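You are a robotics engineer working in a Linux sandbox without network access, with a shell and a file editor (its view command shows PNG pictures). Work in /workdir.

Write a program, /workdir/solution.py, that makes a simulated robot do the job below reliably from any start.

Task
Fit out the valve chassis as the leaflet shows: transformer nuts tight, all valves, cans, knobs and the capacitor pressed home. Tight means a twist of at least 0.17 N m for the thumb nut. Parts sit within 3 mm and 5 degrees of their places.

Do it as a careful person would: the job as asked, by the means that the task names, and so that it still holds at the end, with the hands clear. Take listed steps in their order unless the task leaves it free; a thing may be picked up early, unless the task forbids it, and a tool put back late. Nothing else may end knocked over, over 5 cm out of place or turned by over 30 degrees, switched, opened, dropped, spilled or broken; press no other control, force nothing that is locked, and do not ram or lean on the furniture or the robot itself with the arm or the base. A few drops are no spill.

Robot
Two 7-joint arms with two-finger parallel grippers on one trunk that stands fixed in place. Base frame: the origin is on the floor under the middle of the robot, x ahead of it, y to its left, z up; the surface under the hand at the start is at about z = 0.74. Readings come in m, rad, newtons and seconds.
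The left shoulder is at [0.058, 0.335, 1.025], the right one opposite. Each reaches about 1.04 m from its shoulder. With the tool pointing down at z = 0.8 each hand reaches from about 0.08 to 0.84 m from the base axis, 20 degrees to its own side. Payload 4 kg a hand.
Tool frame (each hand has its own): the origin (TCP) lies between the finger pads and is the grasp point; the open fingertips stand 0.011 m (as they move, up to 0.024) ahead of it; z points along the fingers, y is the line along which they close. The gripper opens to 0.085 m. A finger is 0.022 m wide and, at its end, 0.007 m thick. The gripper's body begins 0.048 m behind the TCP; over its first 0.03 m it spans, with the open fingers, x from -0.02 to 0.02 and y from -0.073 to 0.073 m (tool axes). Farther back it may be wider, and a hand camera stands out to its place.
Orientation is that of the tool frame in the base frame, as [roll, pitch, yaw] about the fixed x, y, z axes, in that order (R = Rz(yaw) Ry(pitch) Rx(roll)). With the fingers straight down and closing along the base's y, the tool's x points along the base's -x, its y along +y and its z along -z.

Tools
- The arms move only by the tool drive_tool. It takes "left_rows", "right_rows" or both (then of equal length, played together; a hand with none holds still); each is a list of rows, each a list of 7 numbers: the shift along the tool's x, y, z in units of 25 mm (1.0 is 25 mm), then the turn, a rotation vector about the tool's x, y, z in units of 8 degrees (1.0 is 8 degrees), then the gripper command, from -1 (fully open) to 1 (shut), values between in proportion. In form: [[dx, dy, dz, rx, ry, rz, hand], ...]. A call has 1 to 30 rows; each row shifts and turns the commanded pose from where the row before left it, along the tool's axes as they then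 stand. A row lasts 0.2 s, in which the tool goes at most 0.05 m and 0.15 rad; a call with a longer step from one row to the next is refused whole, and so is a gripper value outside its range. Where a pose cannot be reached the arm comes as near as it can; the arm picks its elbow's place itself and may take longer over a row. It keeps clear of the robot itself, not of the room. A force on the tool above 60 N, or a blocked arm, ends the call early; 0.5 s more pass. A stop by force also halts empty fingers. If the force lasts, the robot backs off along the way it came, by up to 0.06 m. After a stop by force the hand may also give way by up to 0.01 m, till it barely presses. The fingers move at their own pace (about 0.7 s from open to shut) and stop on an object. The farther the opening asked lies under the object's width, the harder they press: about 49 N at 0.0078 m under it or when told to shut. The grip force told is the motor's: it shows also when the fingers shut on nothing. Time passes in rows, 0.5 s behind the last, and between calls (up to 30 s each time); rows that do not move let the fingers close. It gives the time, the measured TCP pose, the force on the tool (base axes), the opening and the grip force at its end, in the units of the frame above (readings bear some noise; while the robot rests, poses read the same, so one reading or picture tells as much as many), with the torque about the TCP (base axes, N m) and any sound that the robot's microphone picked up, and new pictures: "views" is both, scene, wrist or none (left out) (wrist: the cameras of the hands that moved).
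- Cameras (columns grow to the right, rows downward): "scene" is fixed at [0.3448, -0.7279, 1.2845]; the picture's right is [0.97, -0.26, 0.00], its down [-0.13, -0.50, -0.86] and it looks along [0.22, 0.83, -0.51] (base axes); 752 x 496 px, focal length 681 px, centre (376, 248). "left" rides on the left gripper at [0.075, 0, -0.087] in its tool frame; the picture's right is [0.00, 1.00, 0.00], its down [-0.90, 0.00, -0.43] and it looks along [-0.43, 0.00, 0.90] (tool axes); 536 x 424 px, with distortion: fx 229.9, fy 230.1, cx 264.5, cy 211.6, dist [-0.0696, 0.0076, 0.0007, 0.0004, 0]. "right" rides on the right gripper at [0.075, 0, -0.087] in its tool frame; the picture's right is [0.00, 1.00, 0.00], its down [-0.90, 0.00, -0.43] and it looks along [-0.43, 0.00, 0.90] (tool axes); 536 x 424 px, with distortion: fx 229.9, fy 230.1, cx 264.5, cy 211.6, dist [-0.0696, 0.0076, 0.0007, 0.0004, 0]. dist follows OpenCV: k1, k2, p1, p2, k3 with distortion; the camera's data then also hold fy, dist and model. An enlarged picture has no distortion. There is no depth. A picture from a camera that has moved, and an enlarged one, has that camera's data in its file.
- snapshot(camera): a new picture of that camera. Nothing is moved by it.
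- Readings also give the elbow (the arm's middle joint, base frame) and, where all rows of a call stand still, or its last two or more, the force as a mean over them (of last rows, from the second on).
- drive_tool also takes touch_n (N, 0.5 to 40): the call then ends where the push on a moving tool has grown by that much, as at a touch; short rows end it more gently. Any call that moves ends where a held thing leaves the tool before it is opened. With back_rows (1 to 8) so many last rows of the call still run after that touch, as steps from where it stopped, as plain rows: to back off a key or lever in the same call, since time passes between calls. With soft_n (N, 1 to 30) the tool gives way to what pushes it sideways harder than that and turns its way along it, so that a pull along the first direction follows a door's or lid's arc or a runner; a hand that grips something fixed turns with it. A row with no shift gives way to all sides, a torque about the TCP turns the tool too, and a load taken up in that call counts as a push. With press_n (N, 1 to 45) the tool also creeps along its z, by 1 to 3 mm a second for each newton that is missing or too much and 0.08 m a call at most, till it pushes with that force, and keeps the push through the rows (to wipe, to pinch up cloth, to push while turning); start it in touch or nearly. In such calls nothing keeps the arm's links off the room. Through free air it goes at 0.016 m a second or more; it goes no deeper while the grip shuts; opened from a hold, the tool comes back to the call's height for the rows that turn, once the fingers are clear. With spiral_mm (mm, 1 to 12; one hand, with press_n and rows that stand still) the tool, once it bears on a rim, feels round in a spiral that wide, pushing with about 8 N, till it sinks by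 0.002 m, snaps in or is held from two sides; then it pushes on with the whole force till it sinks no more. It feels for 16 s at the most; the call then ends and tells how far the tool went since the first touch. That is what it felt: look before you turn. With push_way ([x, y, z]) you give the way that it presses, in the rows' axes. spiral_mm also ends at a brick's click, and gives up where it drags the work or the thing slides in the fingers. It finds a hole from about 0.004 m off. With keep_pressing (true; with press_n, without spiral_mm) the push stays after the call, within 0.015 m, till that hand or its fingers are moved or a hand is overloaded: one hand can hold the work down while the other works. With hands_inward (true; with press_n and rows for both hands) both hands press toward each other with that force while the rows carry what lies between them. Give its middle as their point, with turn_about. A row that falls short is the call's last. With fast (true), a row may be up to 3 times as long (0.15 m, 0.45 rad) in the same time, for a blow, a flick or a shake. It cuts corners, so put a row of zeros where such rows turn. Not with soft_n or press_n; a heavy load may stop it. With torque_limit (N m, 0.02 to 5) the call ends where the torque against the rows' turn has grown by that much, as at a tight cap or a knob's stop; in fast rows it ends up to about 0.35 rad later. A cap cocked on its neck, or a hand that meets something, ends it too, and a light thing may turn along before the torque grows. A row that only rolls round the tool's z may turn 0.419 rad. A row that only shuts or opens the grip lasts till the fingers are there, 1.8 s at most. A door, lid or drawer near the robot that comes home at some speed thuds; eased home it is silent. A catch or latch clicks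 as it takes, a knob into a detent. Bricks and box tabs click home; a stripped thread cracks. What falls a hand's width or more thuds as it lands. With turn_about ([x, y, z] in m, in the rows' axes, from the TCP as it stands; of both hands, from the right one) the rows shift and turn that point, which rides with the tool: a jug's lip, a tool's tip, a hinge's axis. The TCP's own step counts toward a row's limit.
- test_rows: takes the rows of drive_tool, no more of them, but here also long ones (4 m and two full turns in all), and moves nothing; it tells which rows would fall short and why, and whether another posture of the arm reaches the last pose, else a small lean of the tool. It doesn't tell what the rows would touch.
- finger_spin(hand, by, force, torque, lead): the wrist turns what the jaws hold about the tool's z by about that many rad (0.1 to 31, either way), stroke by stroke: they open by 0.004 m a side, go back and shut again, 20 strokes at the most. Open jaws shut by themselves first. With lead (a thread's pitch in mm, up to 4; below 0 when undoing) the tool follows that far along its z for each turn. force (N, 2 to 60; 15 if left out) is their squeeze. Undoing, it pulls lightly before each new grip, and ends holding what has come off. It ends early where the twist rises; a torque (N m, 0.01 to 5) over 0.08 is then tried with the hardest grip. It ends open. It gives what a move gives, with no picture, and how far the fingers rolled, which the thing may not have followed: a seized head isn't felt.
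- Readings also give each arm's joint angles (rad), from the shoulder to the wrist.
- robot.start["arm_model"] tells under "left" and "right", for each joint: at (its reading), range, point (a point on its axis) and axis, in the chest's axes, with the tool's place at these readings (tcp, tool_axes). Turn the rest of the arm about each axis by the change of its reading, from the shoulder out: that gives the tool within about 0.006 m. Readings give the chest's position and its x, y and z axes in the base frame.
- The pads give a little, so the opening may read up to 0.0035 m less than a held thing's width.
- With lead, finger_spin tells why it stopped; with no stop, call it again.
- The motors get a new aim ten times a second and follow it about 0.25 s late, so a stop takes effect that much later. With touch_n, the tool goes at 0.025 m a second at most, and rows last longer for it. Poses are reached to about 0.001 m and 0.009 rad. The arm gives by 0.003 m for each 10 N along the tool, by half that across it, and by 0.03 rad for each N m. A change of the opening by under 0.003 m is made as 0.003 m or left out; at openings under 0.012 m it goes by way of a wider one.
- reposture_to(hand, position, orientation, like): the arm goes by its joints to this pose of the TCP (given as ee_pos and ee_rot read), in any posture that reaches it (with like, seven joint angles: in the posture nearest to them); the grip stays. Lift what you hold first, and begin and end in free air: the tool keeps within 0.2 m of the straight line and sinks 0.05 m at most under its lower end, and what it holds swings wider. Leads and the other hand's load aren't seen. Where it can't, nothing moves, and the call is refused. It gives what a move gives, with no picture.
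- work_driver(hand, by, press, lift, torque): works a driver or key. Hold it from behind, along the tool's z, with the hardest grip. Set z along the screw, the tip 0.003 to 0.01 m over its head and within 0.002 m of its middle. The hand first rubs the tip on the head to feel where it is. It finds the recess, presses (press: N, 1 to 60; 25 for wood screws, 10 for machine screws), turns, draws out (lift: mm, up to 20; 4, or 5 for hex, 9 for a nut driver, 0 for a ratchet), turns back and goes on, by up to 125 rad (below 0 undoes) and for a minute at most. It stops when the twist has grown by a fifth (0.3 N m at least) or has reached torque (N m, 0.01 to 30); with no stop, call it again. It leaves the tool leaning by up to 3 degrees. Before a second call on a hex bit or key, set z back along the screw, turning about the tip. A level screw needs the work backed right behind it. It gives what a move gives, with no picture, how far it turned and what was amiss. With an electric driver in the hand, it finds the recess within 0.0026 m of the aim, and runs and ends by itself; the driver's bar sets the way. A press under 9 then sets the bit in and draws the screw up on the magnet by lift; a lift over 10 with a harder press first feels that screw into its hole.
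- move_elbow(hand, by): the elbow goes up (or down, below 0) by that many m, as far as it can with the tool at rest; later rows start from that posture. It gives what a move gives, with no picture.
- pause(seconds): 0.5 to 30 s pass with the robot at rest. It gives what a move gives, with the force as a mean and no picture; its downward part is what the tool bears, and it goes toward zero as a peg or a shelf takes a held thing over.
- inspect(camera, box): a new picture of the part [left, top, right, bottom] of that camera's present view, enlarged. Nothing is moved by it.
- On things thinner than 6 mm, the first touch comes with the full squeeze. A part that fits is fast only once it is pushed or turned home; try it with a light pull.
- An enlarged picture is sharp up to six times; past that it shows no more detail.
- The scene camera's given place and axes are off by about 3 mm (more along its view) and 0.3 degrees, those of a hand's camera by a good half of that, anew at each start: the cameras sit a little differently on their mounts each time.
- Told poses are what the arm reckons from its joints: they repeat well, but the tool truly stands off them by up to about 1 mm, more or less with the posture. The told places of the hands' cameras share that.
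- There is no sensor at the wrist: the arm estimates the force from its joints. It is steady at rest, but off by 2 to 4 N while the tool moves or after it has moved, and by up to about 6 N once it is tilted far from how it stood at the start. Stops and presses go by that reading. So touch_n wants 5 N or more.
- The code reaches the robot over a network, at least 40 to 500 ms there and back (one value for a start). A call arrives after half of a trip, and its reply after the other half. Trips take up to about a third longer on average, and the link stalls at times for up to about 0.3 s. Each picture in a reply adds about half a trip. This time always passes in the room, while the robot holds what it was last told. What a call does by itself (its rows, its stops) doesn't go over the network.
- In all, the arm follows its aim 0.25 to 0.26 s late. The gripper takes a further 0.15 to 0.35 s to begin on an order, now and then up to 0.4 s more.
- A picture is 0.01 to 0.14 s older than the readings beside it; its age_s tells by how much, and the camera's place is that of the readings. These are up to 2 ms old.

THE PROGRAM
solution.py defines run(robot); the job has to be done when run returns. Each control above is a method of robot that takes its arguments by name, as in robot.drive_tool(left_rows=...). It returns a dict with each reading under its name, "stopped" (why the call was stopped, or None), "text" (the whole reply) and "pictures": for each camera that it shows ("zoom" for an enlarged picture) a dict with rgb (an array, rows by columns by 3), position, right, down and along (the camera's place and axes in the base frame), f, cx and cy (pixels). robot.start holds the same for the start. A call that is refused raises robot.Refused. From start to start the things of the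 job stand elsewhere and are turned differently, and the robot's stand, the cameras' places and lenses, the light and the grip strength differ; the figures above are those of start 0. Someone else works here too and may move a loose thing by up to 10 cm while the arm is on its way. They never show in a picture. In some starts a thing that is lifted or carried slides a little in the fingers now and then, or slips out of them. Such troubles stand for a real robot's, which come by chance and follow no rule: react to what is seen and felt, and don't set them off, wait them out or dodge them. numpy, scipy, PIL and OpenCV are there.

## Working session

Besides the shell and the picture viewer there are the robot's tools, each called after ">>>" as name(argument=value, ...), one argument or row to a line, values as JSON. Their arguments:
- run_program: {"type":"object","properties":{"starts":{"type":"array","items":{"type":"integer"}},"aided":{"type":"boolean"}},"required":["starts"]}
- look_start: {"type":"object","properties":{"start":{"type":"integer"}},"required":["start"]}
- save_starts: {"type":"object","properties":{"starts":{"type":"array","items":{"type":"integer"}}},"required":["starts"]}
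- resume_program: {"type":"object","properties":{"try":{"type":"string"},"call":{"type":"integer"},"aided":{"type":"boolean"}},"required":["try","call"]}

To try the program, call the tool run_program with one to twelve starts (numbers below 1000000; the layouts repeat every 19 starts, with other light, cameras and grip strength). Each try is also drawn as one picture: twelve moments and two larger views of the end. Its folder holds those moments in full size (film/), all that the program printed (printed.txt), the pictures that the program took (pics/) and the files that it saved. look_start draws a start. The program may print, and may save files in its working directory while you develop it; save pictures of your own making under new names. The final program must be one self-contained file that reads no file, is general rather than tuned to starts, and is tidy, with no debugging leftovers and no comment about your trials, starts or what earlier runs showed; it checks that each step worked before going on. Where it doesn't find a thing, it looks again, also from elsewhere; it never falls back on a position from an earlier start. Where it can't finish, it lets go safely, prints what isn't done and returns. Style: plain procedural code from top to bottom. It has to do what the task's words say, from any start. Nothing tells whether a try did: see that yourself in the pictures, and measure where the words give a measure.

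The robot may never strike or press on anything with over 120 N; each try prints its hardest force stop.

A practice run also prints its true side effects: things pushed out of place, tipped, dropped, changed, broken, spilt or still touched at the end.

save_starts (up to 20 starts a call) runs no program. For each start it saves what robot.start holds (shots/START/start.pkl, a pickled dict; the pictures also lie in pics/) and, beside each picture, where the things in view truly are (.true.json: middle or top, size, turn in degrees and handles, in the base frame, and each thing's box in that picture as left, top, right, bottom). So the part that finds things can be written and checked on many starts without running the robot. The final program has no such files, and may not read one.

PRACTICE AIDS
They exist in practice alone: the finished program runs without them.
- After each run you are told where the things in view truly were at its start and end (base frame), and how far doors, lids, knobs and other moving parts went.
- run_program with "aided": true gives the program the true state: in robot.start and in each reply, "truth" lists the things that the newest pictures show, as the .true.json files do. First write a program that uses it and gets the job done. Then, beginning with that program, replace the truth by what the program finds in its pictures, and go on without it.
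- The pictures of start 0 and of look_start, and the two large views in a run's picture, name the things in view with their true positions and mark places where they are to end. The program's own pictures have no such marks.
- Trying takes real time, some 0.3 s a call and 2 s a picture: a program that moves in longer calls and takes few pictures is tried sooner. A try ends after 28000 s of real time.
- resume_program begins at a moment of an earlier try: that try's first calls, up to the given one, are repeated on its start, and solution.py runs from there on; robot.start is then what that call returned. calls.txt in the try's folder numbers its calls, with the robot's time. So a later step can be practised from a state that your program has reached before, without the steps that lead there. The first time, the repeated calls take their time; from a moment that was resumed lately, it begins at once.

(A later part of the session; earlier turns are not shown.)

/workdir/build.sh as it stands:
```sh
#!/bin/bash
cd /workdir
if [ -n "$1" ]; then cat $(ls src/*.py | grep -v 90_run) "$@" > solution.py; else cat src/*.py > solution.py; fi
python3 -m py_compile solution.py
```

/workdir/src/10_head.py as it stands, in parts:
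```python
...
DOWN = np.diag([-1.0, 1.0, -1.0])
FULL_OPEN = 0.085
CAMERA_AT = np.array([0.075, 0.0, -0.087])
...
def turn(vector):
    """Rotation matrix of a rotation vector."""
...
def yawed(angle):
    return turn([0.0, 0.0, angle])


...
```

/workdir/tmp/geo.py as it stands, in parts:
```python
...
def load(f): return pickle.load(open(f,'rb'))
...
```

View /workdir/tmp/a.png

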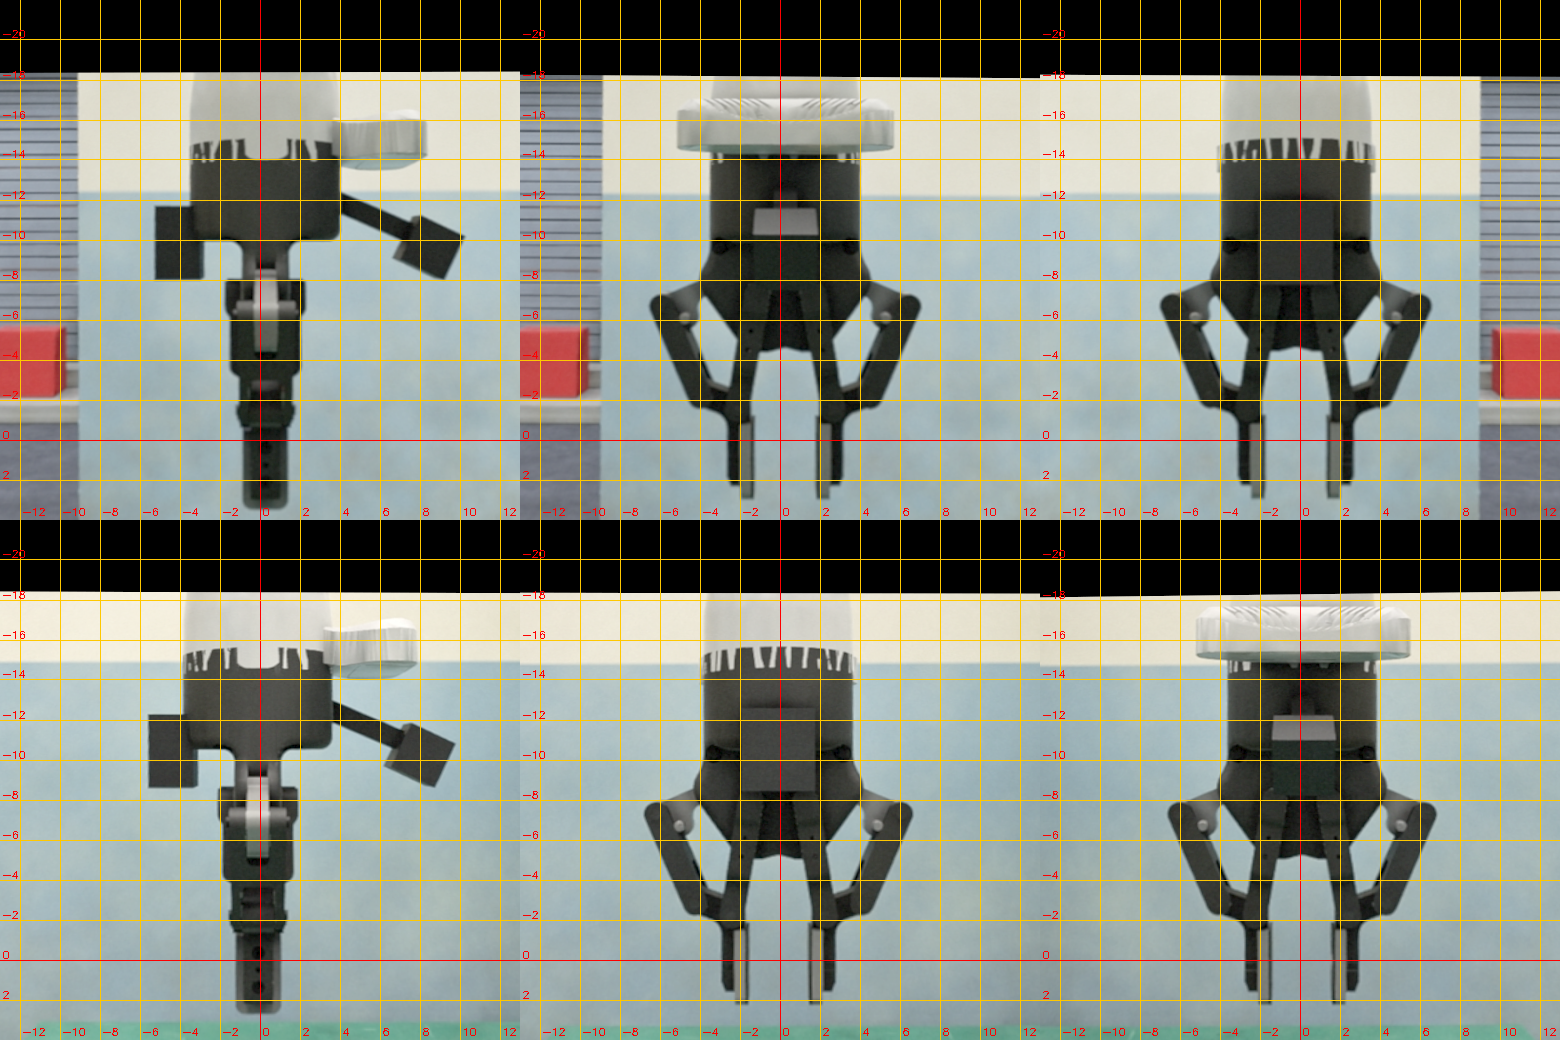

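```bash
cd /workdir
cat > src/30_camera.py <<'E'

# ---------------------------------------------------------------- pictures

def project(view, points):
    local = (np.asarray(points) - view.position) @ view.axes
    return local[..., :2] / local[..., 2:] * view.focal + view.centre


def back_project(view, pixels, height):
    """Where the rays through these pixels meet a level plane."""
    pixels = np.asarray(pixels, float)
    rays = np.concatenate([(pixels - view.centre) / view.focal, np.ones(pixels.shape[:-1] + (1,))], -1) @ view.axes.T
    return view.position + rays * ((height - view.position[2]) / rays[..., 2:])


def remount(view, mount):
    """Set a view's camera by the measured error of its mount."""
    view.position = view.told_position + view.told_axes @ mount[:3]
    view.axes = view.told_axes @ turn(mount[3:])
    return view


def make_view(picture, hand, mount):
    """A picture with its camera, its colours scaled so that the bench mat has a standard green."""
    rgb = picture["rgb"].astype(np.float32)
    red, green, blue = np.moveaxis(cv2.blur(rgb, (5, 5)), -1, 0)
    mat = (green > 1.3 * red) & (green > blue) & (green > 40)
    if mat.mean() > 0.04:
        mat &= green >= np.median(green[mat])
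        rgb = rgb * (MAT / np.median(rgb[mat], axis=0)).astype(np.float32)
    told = np.column_stack([picture["right"], picture["down"], picture["along"]])
    view = SimpleNamespace(hand=hand, raw=picture["rgb"], rgb=rgb, focal=picture["f"],
                           centre=np.array([picture["cx"], picture["cy"]]) - 0.5,
                           told_position=np.array(picture["position"]), told_axes=Rotation.from_matrix(told).as_matrix())
    return remount(view, mount)

E
sed -i 's/^FULL_OPEN = 0.085/FULL_OPEN = 0.085\nMAT = np.array([70.0, 140.0, 110.0])/' src/10_head.py; ./build.sh exp/util.py; python3 - <<'E'
import sys; sys.path.insert(0,'/workdir')
from solution import *
rows={}
for i in range(19):
    D=pickle.load(open(f'data/survey{i}.pkl','rb'));V=[make_view(p,p['hand'],np.zeros(6)) for p in D['pics']]
    seen=set()
    for t in D['truth']:
        if t['name'] in seen or 'chassis' in t['name']: continue
        seen.add(t['name']);c=np.array(t['centre'])
        ok=[v for v in V if (abs(project(v,c)-[268,212])<[200,150]).all()]
        if not ok: continue
        v=min(ok,key=lambda v:np.hypot(*(v.position-c)[:2]))
        X,Y=np.meshgrid(np.arange(-.022,.022,.0005),np.arange(.055,-.055,-.0005)) 
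        P=c+np.stack([X,Y,0*X],-1)@yawed(np.radians(t['yaw'])).T
        uv=project(v,P).astype(np.float32)
        rows.setdefault(t['name'],[]).append(np.clip(cv2.remap(v.rgb,uv[...,0],uv[...,1],cv2.INTER_LINEAR),0,255).astype(np.uint8))
print(list(rows))
cv2.imwrite('tmp/a.png',np.vstack([np.hstack(rows[k][:17]) for k in ('small valve','tall valve','large valve','screening can','copper coil can','smoothing capacitor')]+[np.hstack(rows['control knob'][:17])[70:150]])[:,:,::-1])
E
```

```text
['mains transformer', 'small valve', 'tall valve', 'large valve', 'copper coil can', 'smoothing capacitor', 'screening can', 'control knob']
```

View /workdir/tmp/a.png

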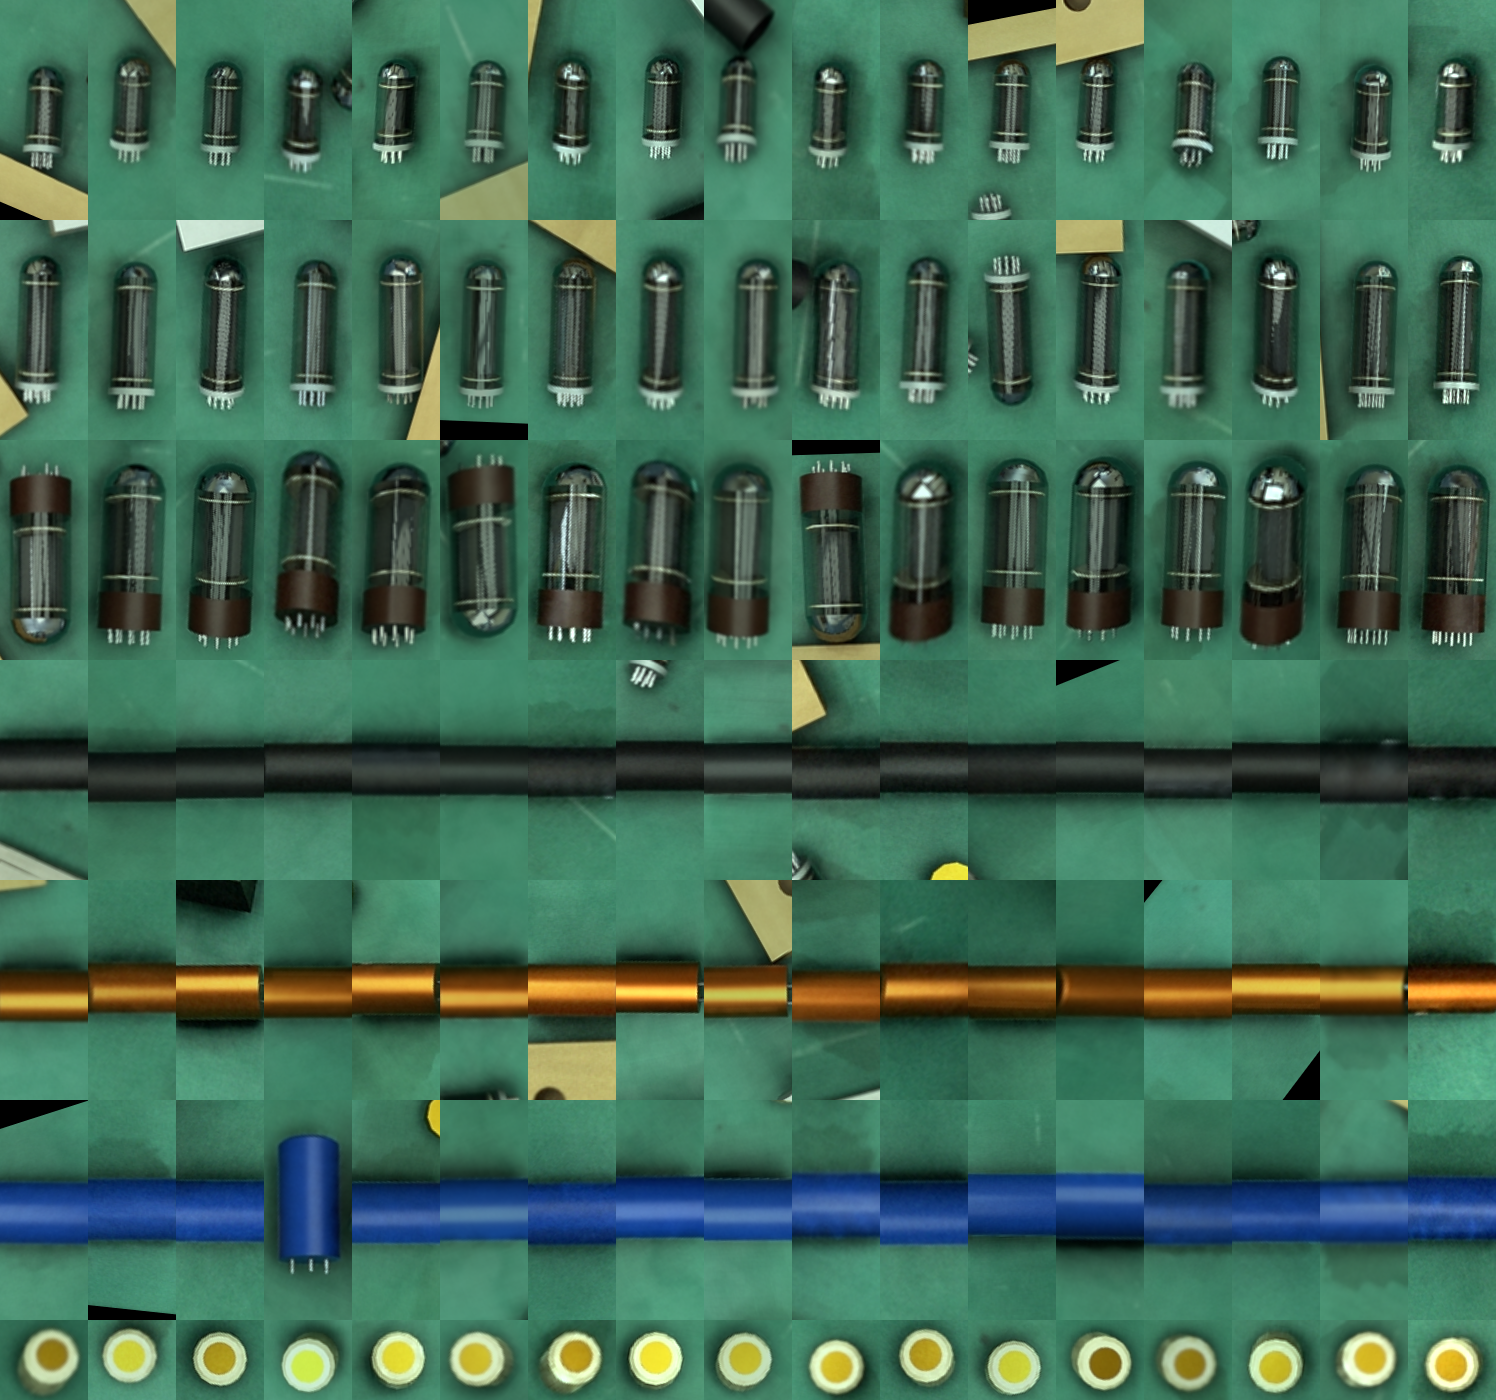

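```bash
cd /workdir; python3 - <<'E'
import sys; sys.path.insert(0,'/workdir')
from solution import *
mL=np.array([.002,-.0013,.001,.002,.002,-.001])
L=[]
def show(n,c,yaw,m,hx=.019,hy=.05,res=.0002):
    v=make_view(pickle.load(open(f'runs/004_start0/{n}.pkl','rb')),'left',m)
    X,Y=np.meshgrid(np.arange(-hx,hx,res),np.arange(hy,-hy,-res))
    P=np.array(c)+np.stack([X,Y,0*X],-1)@yawed(np.radians(yaw)).T
    uv=project(v,P).astype(np.float32)
    im=np.clip(cv2.remap(v.rgb,uv[...,0],uv[...,1],cv2.INTER_LINEAR),0,255).astype(np.uint8)[:,:,::-1].copy()
    for k in range(0,im.shape[0],25): cv2.line(im,(0,k),(8 if k%50 else 16,k),(0,0,255))
    for k in range(0,im.shape[1],25): cv2.line(im,(k,0),(k,8 if k%50 else 16),(0,0,255))
    print(n,'cam in patch',(v.position-c)@yawed(np.radians(yaw)))
    return im
z=np.zeros(6)
a=np.hstack([show('small',[.492,-.157,.7495],144,z),show('tall',[.749,-.289,.751],79,z),show('large',[.707,-.202,.7555],146,z),show('scr',[.755,-.054,.753],25,z),show('coil',[.594,.305,.753],83,mL),show('cap',[.688,.335,.7555],162,mL),show('tr',[.465,.385,.775],105,mL,.03)])
b=np.hstack([show('rack',[.59,.45,.755],90,mL,.12,.07,.0005),show('rack2',[.603,-.196,.755],88,z,.13,.07,.0005),show('rack',[.645,.425,.751],90,mL,.023,.028),show('knob',[.821,.428,.757],90,mL,.023,.028)])
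cv2.imwrite('tmp/a.png',np.vstack([a[:,:1440],b[:280,:1440]]))
E
```

```text
small cam in patch [0.0277 0.0197 0.1965]
tall cam in patch [-0.0044  0.0447  0.1975]
large cam in patch [0.0285 0.0187 0.1971]
scr cam in patch [-0.1068 -0.0624  0.198 ]
coil cam in patch [-0.0016  0.0348  0.1952]
cap cam in patch [0.0335 0.0093 0.1946]
tr cam in patch [0.0102 0.0331 0.1812]
rack cam in patch [0.0205 0.0432 0.1894]
rack2 cam in patch [-0.0157  0.0377  0.1929]
rack cam in patch [0.0455 0.0982 0.1934]
knob cam in patch [0.0028 0.1014 0.165 ]
```

View /workdir/tmp/a.png

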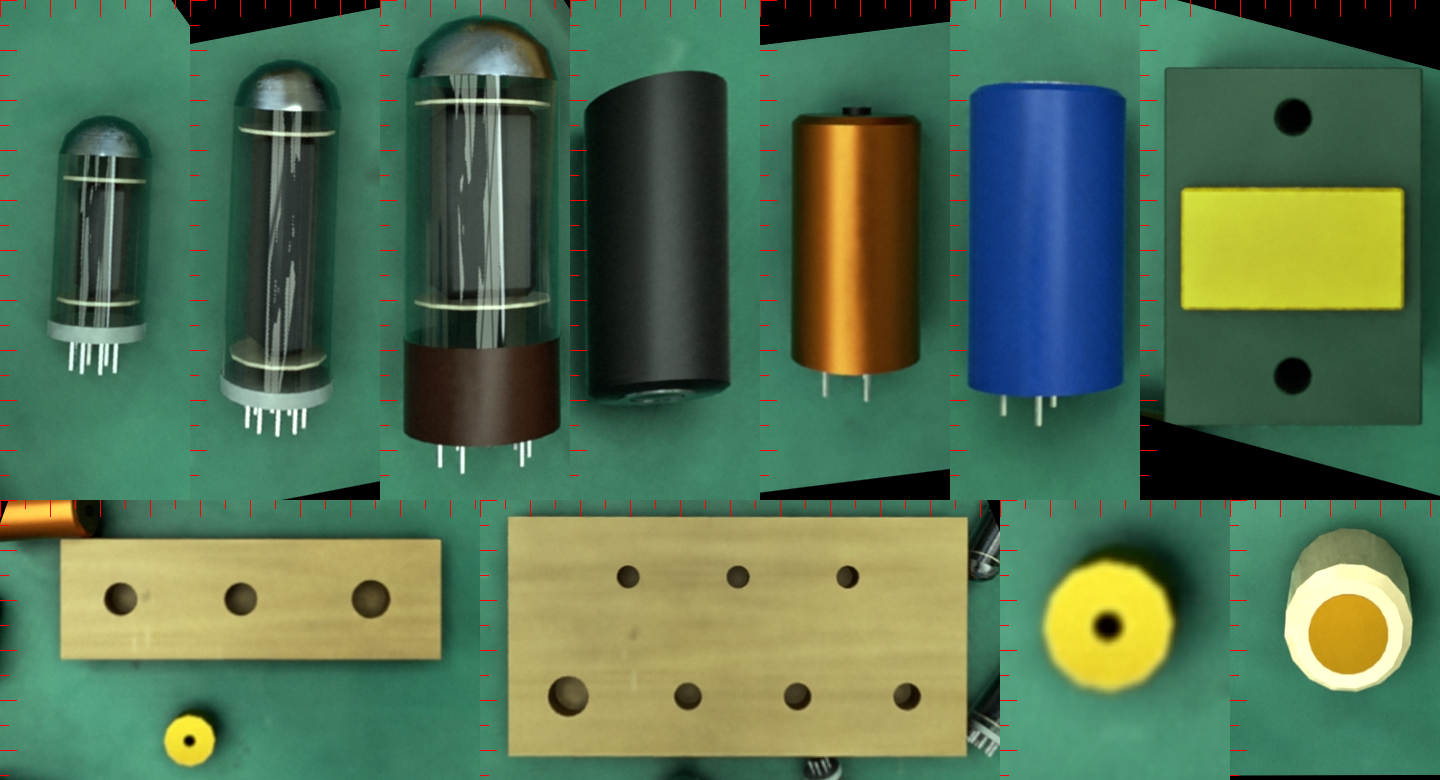

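```bash
cd /workdir && ls && cat build.sh && cat src/10_head.py
```

```text
__pycache__
build.sh
data
exp
pics
runs
shots
solution.py
src
start0
tmp
#!/bin/bash
cd /workdir
if [ -n "$1" ]; then cat $(ls src/*.py | grep -v 90_run) "$@" > solution.py; else cat src/*.py > solution.py; fi
python3 -m py_compile solution.py
"""Fit out the valve chassis in the leaflet's order."""
from types import SimpleNamespace

import cv2
import numpy as np
from scipy.ndimage import map_coordinates
from scipy.optimize import least_squares
from scipy.spatial.transform import Rotation

HANDS = ("left", "right")
OTHER = {"left": "right", "right": "left"}
SIDE = {"left": 1.0, "right": -1.0}
UP = np.array([0.0, 0.0, 1.0])
DOWN = np.diag([-1.0, 1.0, -1.0])
FULL_OPEN = 0.085
MAT = np.array([70.0, 140.0, 110.0])
CAMERA_AT = np.array([0.075, 0.0, -0.087])
UPPER_ARM, FOREARM, WRIST_BACK = 0.4208, 0.3143, 0.3095
MAX_STRETCH = 0.728


class Trouble(Exception):
    """A step did not work out as it should."""


# ---------------------------------------------------------------- geometry

def unit(v):
    v = np.asarray(v, float)
    return v / np.linalg.norm(v)


def turn(vector):
    """Rotation matrix of a rotation vector."""
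    x, y, z = vector
    angle = np.sqrt(x * x + y * y + z * z)
    if angle < 1e-12:
        return np.eye(3)
    k = np.array([[0, -z, y], [z, 0, -x], [-y, x, 0]]) / angle
    return np.eye(3) + np.sin(angle) * k + (1 - np.cos(angle)) * k @ k


def turn_vector(matrix):
    return Rotation.from_matrix(matrix).as_rotvec()


def yawed(angle):
    return turn([0.0, 0.0, angle])


def heading(angle):
    return np.array([np.cos(angle), np.sin(angle), 0.0])


def wrapped(angle):
    return (angle + np.pi) % (2 * np.pi) - np.pi


def swing(a, b):
    """Rotation vector of the shortest turn from direction a to direction b."""
    axis = np.cross(a, b)
    size = np.linalg.norm(axis)
    return axis * (np.arctan2(size, a @ b) / size) if size > 1e-9 else np.zeros(3)


def tool_axes(camera_side, pointing):
    """Tool orientation with the fingers along `pointing` and the camera toward `camera_side`."""
    z = unit(pointing)
    x = unit(camera_side - z * (camera_side @ z))
    return np.column_stack([x, np.cross(z, x), z])


def tip_ahead(opening):
    """How far the fingertips stand ahead of the TCP at this opening."""
    return np.sqrt(0.0575 ** 2 - (opening / 2 - 0.0057) ** 2) - 0.033
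```

```bash
cd /workdir && cat src/20_arm.py && cat src/30_camera.py && cat exp/util.py && cat exp/e2.py
```

```text
# ---------------------------------------------------------------- arms

def pose_of(job, hand):
    return np.array(job.now[hand + "_ee_pos"]), Rotation.from_euler("xyz", job.now[hand + "_ee_rot"]).as_matrix()


def posture(job, hand, position, axes, elbow=None):
    """Stretch, wrist bend, wrist roll and elbow of an arm at a pose; the elbow is uppermost unless given."""
    shoulder = job.shoulder[hand]
    wrist = position - WRIST_BACK * axes[:, 2]
    stretch = np.linalg.norm(wrist - shoulder)
    if elbow is None:
        line = (wrist - shoulder) / stretch
        span = np.clip(stretch, 0.12, UPPER_ARM + FOREARM - 1e-4)
        along = (UPPER_ARM ** 2 - FOREARM ** 2 + span ** 2) / (2 * span)
        elbow = shoulder + along * line + np.sqrt(UPPER_ARM ** 2 - along ** 2) * unit(UP - line * line[2])
    forearm = axes.T @ unit(wrist - elbow)
    return stretch, np.arccos(np.clip(forearm[2], -1, 1)), np.arctan2(-forearm[1], forearm[0]), elbow


def strain(job, hand, position, axes):
    """0 for an easy pose, growing toward the arm's limits; above 1 the pose is not to be used."""
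    stretch, bend, roll, _ = posture(job, hand, position, axes)
    return max(0.0, (stretch - 0.68) / (MAX_STRETCH - 0.68), (0.36 - stretch) / 0.06, (bend - 1.7) / 0.25,
               (0.7 - bend) / 0.35, (abs(roll) - 2.4) / 0.45)


def path_between(job, hand, start, goal, roll=None):
    """Poses, a row apart, from start to goal, turning the way round that the wrist allows."""
    (p0, axes0), (p1, axes1) = start, goal
    lean = swing(axes0[:, 2], axes1[:, 2])
    twist = turn_vector((turn(lean) @ axes0).T @ axes1)[2]
    wrist0, wrist1 = p0 - WRIST_BACK * axes0[:, 2], p1 - WRIST_BACK * axes1[:, 2]

    def at(share, twist):
        axes = turn(lean * share) @ axes0 @ yawed(twist * share)
        return wrist0 + (wrist1 - wrist0) * share + WRIST_BACK * axes[:, 2], axes

    rolls = np.unwrap([posture(job, hand, *at(share, twist))[2] for share in np.linspace(0, 1, 9)])
    if roll is not None:
        rolls += 2 * np.pi * np.round((roll - rolls[0]) / (2 * np.pi))
    if abs(twist) > 0.2 or np.linalg.norm(p1 - p0) > 0.15:
        twist -= 2 * np.pi * np.round(rolls[-1] / (2 * np.pi))
    length = np.linalg.norm(wrist1 - wrist0) + WRIST_BACK * np.linalg.norm(lean)
    count = int(np.ceil(max(length / 0.047, np.hypot(np.linalg.norm(lean), twist) / 0.14, 1)))
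    return [at((i + 1) / count, twist) for i in range(count)]


def wrist_roll(job, hand):
    return SIDE[hand] * job.now[hand + "_joint angles"][6]


def rows_along(start, poses, opening):
    grip = float(np.clip(1 - 2 * opening / FULL_OPEN, -1, 1))
    rows = []
    position, axes = start
    for next_position, next_axes in poses:
        shift = axes.T @ (next_position - position) / 0.025
        spin = turn_vector(axes.T @ next_axes) / np.radians(8)
        rows.append([float(value) for value in (*shift, *spin, grip)])
        position, axes = next_position, next_axes
    return rows


def drive(job, paths, **options):
    """Run one hand, or both together, through lists of poses. Tells why they stopped early, if they did."""
    count = max(len(poses) for poses in paths.values())
    paths = {hand: poses + poses[-1:] * (count - len(poses)) for hand, poses in paths.items()}
    starts = {hand: pose_of(job, hand) for hand in paths}
    rows = {hand: rows_along(starts[hand], poses, job.opening[hand]) for hand, poses in paths.items()}
    for first in range(0, count, 30):
        job.now = job.robot.drive_tool(**{hand + "_rows": rows[hand][first:first + 30] for hand in paths},
                                       views="none", **options)
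        if job.now["stopped"]:
            break
    return job.now["stopped"]


def glide(job, hand, position, axes=None, step=0.04, **options):
    """A short straight move."""
    p0, axes0 = pose_of(job, hand)
    spin = np.zeros(3) if axes is None else turn_vector(axes @ axes0.T)
    count = int(np.ceil(max(np.linalg.norm(position - p0) / step, np.linalg.norm(spin) / 0.13, 1)))
    shares = np.arange(1, count + 1) / count
    return drive(job, {hand: [(p0 + (position - p0) * s, turn(spin * s) @ axes0) for s in shares]}, **options)


def set_grip(job, hand, opening):
    job.opening[hand] = opening
    drive(job, {hand: [pose_of(job, hand)]})
    return job.now[hand + "_width"]


# ---------------------------------------------------------------- pictures

def project(view, points):
    local = (np.asarray(points) - view.position) @ view.axes
    return local[..., :2] / local[..., 2:] * view.focal + view.centre


def back_project(view, pixels, height):
    """Where the rays through these pixels meet a level plane."""
    pixels = np.asarray(pixels, float)
    rays = np.concatenate([(pixels - view.centre) / view.focal, np.ones(pixels.shape[:-1] + (1,))], -1) @ view.axes.T
    return view.position + rays * ((height - view.position[2]) / rays[..., 2:])


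def remount(view, mount):
    """Set a view's camera by the measured error of its mount."""
    view.position = view.told_position + view.told_axes @ mount[:3]
    view.axes = view.told_axes @ turn(mount[3:])
    return view


def make_view(picture, hand, mount):
    """A picture with its camera, its colours scaled so that the bench mat has a standard green."""
    rgb = picture["rgb"].astype(np.float32)
    red, green, blue = np.moveaxis(cv2.blur(rgb, (5, 5)), -1, 0)
    mat = (green > 1.3 * red) & (green > blue) & (green > 40)
    if mat.mean() > 0.04:
        mat &= green >= np.median(green[mat])
        rgb = rgb * (MAT / np.median(rgb[mat], axis=0)).astype(np.float32)
    told = np.column_stack([picture["right"], picture["down"], picture["along"]])
    view = SimpleNamespace(hand=hand, raw=picture["rgb"], rgb=rgb, focal=picture["f"],
                           centre=np.array([picture["cx"], picture["cy"]]) - 0.5,
                           told_position=np.array(picture["position"]), told_axes=Rotation.from_matrix(told).as_matrix())
    return remount(view, mount)

import pickle
np.set_printoptions(suppress=True,linewidth=200,precision=4)
def mkjob(robot):
    s=robot.start
    return SimpleNamespace(robot=robot,now=s,opening={h:(s[h+'_width'] if s[h+'_grip_force']<5 else 0) for h in HANDS},shoulder={'left':np.array([.058,.335,1.025]),'right':np.array([.058,-.335,1.025])})
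def rep(job,h,tag='',p=None,R=None):
    r=job.now;q,Q=pose_of(job,h)
    print(tag,h,'t',r['time_s'],'p',q,*(() if p is None else ('err',np.round((q-p)*1000,1),np.round(turn_vector(Q@R.T)*1000,1))),'F',r[h+'_force'],'w',r[h+'_width'],r[h+'_grip_force'],'q',np.round(r[h+'_joint angles'],2),r['stopped'], {k:r[k] for k in r if k not in BASE and 'allow' not in k})
BASE={'stopped','text','time_s','truth','pictures','chest position','chest axes'}|{h+k for h in HANDS for k in ('_ee_pos','_ee_rot','_force','_wrist_torque','_width','_grip_force','_joint angles','_elbow')}
def go(job,h,p,R,w=None,tag='go'):
    if w is not None: job.opening[h]=w
    p=np.array(p,float)
    drive(job,{h:path_between(job,h,pose_of(job,h),(p,R),wrist_roll(job,h))});rep(job,h,tag,p,R)
def save(r,name):
    for k,p in r['pictures'].items():
        cv2.imwrite(name+'.png',p['rgb'][:,:,::-1]);pickle.dump(p,open(name+'.pkl','wb'))
def run(robot):
    job=mkjob(robot)
    for h in HANDS: print(posture(job,h,*pose_of(job,h),np.array(job.now[h+'_elbow'])),wrist_roll(job,h))
    for obs,sub in (('left','right'),('right','left')):
        s=SIDE[obs]
        go(job,sub,[.5,-.35*s,1.0],tool_axes(heading(0),-UP),.03)
        R=tool_axes(UP,unit([0,-s,-.05]))
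        go(job,obs,np.array([.5,.25*s,1.1])-R@CAMERA_AT,R,.085)
        for k,a in enumerate((0,90,-90)):
            go(job,sub,[.5,-.15*s,1.0],tool_axes(heading(np.radians(a)),-UP),.03)
            r=robot.inspect(camera=obs,box=[160,30,370,196]);r['pictures']['zoom']['pose']=pose_of(job,sub);save(r,f'{sub}{k}')
        go(job,obs,[.5,.35*s,1.0],tool_axes(heading(0),-UP),.03)
```

```bash
cd /workdir && ls tmp runs runs/* | head -150; cat tmp/geo.py; cat tmp/mosaic.py; cat tmp/mont.py; cat exp/e1.py; nproc; free -g
```

```text
runs:
002_start0
003_start0
004_start0
005_start0
005_start1
005_start2
005_start3
006_start10
006_start11
006_start4
006_start5
006_start6
006_start7
006_start8
006_start9
007_start12
007_start13
007_start14
007_start15
007_start16
007_start17
007_start18
008_start0
009_start0

runs/002_start0:
a.pkl
a.png
calls.txt
film
film.png
pics
printed.txt
solution.py

runs/003_start0:
a.pkl
a.png
b.pkl
b.png
c.pkl
c.png
calls.txt
d.pkl
d.png
film
film.png
p1.pkl
p1.png
p2.pkl
p2.png
p3.pkl
p3.png
p4.pkl
p4.png
p5.pkl
p5.png
p6.pkl
p6.png
p7.pkl
p7.png
p8.pkl
p8.png
pics
printed.txt
solution.py

runs/004_start0:
c0.pkl
c0.png
c0_0.pkl
c0_0.png
c0_1.pkl
c0_1.png
c0_2.pkl
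c0_2.png
c1.pkl
c1.png
c1_0.pkl
c1_0.png
c1_1.pkl
c1_1.png
c1_2.pkl
c1_2.png
c2.pkl
c2.png
c2_0.pkl
c2_0.png
c2_1.pkl
c2_1.png
c2_2.pkl
c2_2.png
c3.pkl
c3.png
c3_0.pkl
c3_0.png
c3_1.pkl
c3_1.png
c3_2.pkl
c3_2.png
calls.txt
cap.pkl
cap.png
coil.pkl
coil.png
coil2.pkl
coil2.png
film
film.png
knob.pkl
knob.png
large.pkl
large.png
pics
printed.txt
rack.pkl
rack.png
rack2.pkl
rack2.png
scr.pkl
scr.png
small.pkl
small.png
solution.py
tall.pkl
tall.png
tr.pkl
tr.png

runs/005_start0:
calls.txt
film
film.png
pics
printed.txt
solution.py
survey.pkl

runs/005_start1:
calls.txt
film
film.png
pics
printed.txt
solution.py
survey.pkl

runs/005_start2:
calls.txt
import sys,pickle; sys.path.insert(0,'/workdir/tmp')
from base import *
def load(f): return pickle.load(open(f,'rb'))
def back(pic,uv,z):
    uv=np.asarray(uv,float)
    d=pic['along']+((uv[...,0:1]-pic['cx'])*pic['right']+(uv[...,1:2]-pic['cy'])*pic['down'])/pic['f']
    return pic['position']+d*((z-pic['position'][2])/d[...,2:3])
def ray(pic,uv):
    d=pic['along']+((uv[0]-pic['cx'])*pic['right']+(uv[1]-pic['cy'])*pic['down'])/pic['f']
    return unit(d)
def tri(obs):
    A=np.zeros((3,3));b=np.zeros(3)
    for pic,uv in obs:
        d=ray(pic,uv);M=np.eye(3)-np.outer(d,d);A+=M;b+=M@pic['position']
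    return np.linalg.solve(A,b)
import sys; sys.path.insert(0,'/workdir/tmp')
from geo import *
def mosaic(pics,z=0.752,res=0.001,x0=.27,x1=1.0,y0=-.6,y1=.72):
    Y,X=np.meshgrid(np.arange(y1,y0,-res),np.arange(x1,x0,-res))
    P=np.stack([X,Y,0*X+z],-1);out=np.zeros(X.shape+(3,),np.uint8);best=np.full(X.shape,9.)
    for p in pics:
        uv=project(p,P).astype(np.float32)-.5
        h,w=p['rgb'].shape[:2]
        ok=(uv[...,0]>0)&(uv[...,0]<w-1)&(uv[...,1]>0)&(uv[...,1]<h-1)
        d=np.hypot(X-p['position'][0],Y-p['position'][1]);ok&=d<best
        im=cv2.remap(p['rgb'],uv[...,0],uv[...,1],cv2.INTER_LINEAR)
        out[ok]=im[ok];best[ok]=d[ok]
    return out
if __name__=='__main__':
    L=[]
    for i in map(int,sys.argv[2:]):
        m=mosaic(load(f'/workdir/data/survey{i}.pkl')['pics'],res=.0017)[:,:,::-1].copy();cv2.putText(m,str(i),(10,30),0,1,(255,255,255),2);L.append(m)
    if len(L)%2: L.append(0*L[0])
    cv2.imwrite(sys.argv[1],np.vstack([np.hstack(L[i:i+2]) for i in range(0,len(L),2)]))
import sys
from PIL import Image
# mont.py out cols [-r] files
out=sys.argv[1]; cols=int(sys.argv[2]); fs=sys.argv[3:]
rot=False
if fs[0]=='-r': rot=True; fs=fs[1:]
sc=1
if fs[0].startswith('-s'): sc=float(fs[0][2:]); fs=fs[1:]
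ims=[Image.open(f).convert('RGB') for f in fs]
if rot: ims=[i.rotate(180) for i in ims]
if sc!=1: ims=[i.resize((int(i.width*sc),int(i.height*sc)),Image.LANCZOS) for i in ims]
w=max(i.width for i in ims);h=max(i.height for i in ims)
rows=(len(ims)+cols-1)//cols
im=Image.new('RGB',(w*cols,h*rows))
for j,i in enumerate(ims): im.paste(i,((j%cols)*w,(j//cols)*h))
im.save(out)
import pickle
def gcmd(w): return float(np.clip(1-2*w/0.085,-1,1))
def rows_to(p0,R0,p1,R1,g,step=0.045,tn=0.14):
    rv=turn_vector(R0.T@R1)
    n=int(max(1,np.ceil(np.linalg.norm(p1-p0)/step),np.ceil(np.linalg.norm(rv)/tn)))
    rows=[];R=R0
    for i in range(n):
        rows.append([float(x) for x in list(R.T@(p1-p0)/n/0.025)+list(rv/n/np.radians(8))+[g]]);R=R@turn(rv/n)
    return rows
def move(job,h,p,R,w,step=0.045,**kw):
    rows=rows_to(*pose_of(job,h),np.array(p,float),R,gcmd(w),step)
    for i in range(0,len(rows),30):
        job.now=r=job.robot.drive_tool(**{h+'_rows':rows[i:i+30]},views='none',**kw)
        if r['stopped']: print('STOP',r['stopped']); break
    q,Q=pose_of(job,h)
    print(h,'t',r['time_s'],'err',np.round((q-p)*1000,1),np.round(turn_vector(Q@R.T)*1000,1),'F',r[h+'_force'],'w',r[h+'_width'],r[h+'_grip_force'],'q',np.round(r[h+'_joint angles'],2),'elb',np.round(r[h+'_elbow'],2), [k for k in r if k not in job.robot.start and 'allow' not in k and k!='truth'])
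    return r
def save(r,name):
    for k,p in r['pictures'].items():
        cv2.imwrite(name+'.png',p['rgb'][:,:,::-1]);pickle.dump(p,open(name+'.pkl','wb'))
def run(robot):
    np.set_printoptions(suppress=True,linewidth=200)
    job=SimpleNamespace(robot=robot,now=robot.start)
    move(job,'left',[.45,.3,1.05],DOWN,.085)
    c=np.array([.492,-.157,.7495]);a=heading(np.radians(144-90))
    R=tool_axes(-a,-UP)
    r=robot.test_rows(right_rows=[[0,0,0,0,0,20,-1],[0,0,0,0,0,20,-1],[-20,0,0,0,0,0,-1]]);print({k:v for k,v in r.items() if k!='truth'})
    move(job,'right',c+[0,0,.1],R,.032)
    for k in range(3): move(job,'right',c+[0,0,.1],R,.032)
    save(robot.snapshot(camera='right'),'pre')
    g=c-a*.0165+[0,0,.016]
    move(job,'right',g+[0,0,.025],R,.032)
    move(job,'right',g,R,.032,touch_n=8)
    move(job,'right',g,R,0)
    move(job,'right',g+[0,0,.15],R,0)
    save(robot.snapshot(camera='right'),'held')
    H=np.array([.42,-.1,.92]);A=unit([0,1,1]);Z=unit([0,1,-1])
    move(job,'right',H-Z*.016,tool_axes(-A,Z),0)
    Rv=tool_axes(np.array([-1.,0,0]),-A)
    move(job,'left',H+A*.12,Rv,.035)
    move(job,'left',H+A*.08,Rv,.035)
    save(robot.snapshot(camera='left'),'l1')
    for d in (.06,.05,.044,.039): r=move(job,'left',H+A*d,Rv,.035,touch_n=8)
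    print(r['text'])
    save(robot.snapshot(camera='left'),'l2');save(robot.snapshot(camera='right'),'r2');save(robot.inspect(camera='scene',box=[200,100,500,300]),'s2')
    r=move(job,'left',H+A*.039,Rv,0);print(r['text'])
    r=move(job,'right',H-Z*.016,tool_axes(-A,Z),.04)
    r=move(job,'right',H-Z*.07,tool_axes(-A,Z),.04)
    save(robot.snapshot(camera='left'),'l3');save(robot.snapshot(camera='right'),'r3')
    move(job,'right',[.42,-.35,1.0],DOWN,.04)
2
               total        used        free      shared  buff/cache   available
Mem:               3           0           3           0           0           3
Swap:              0           0           0
```

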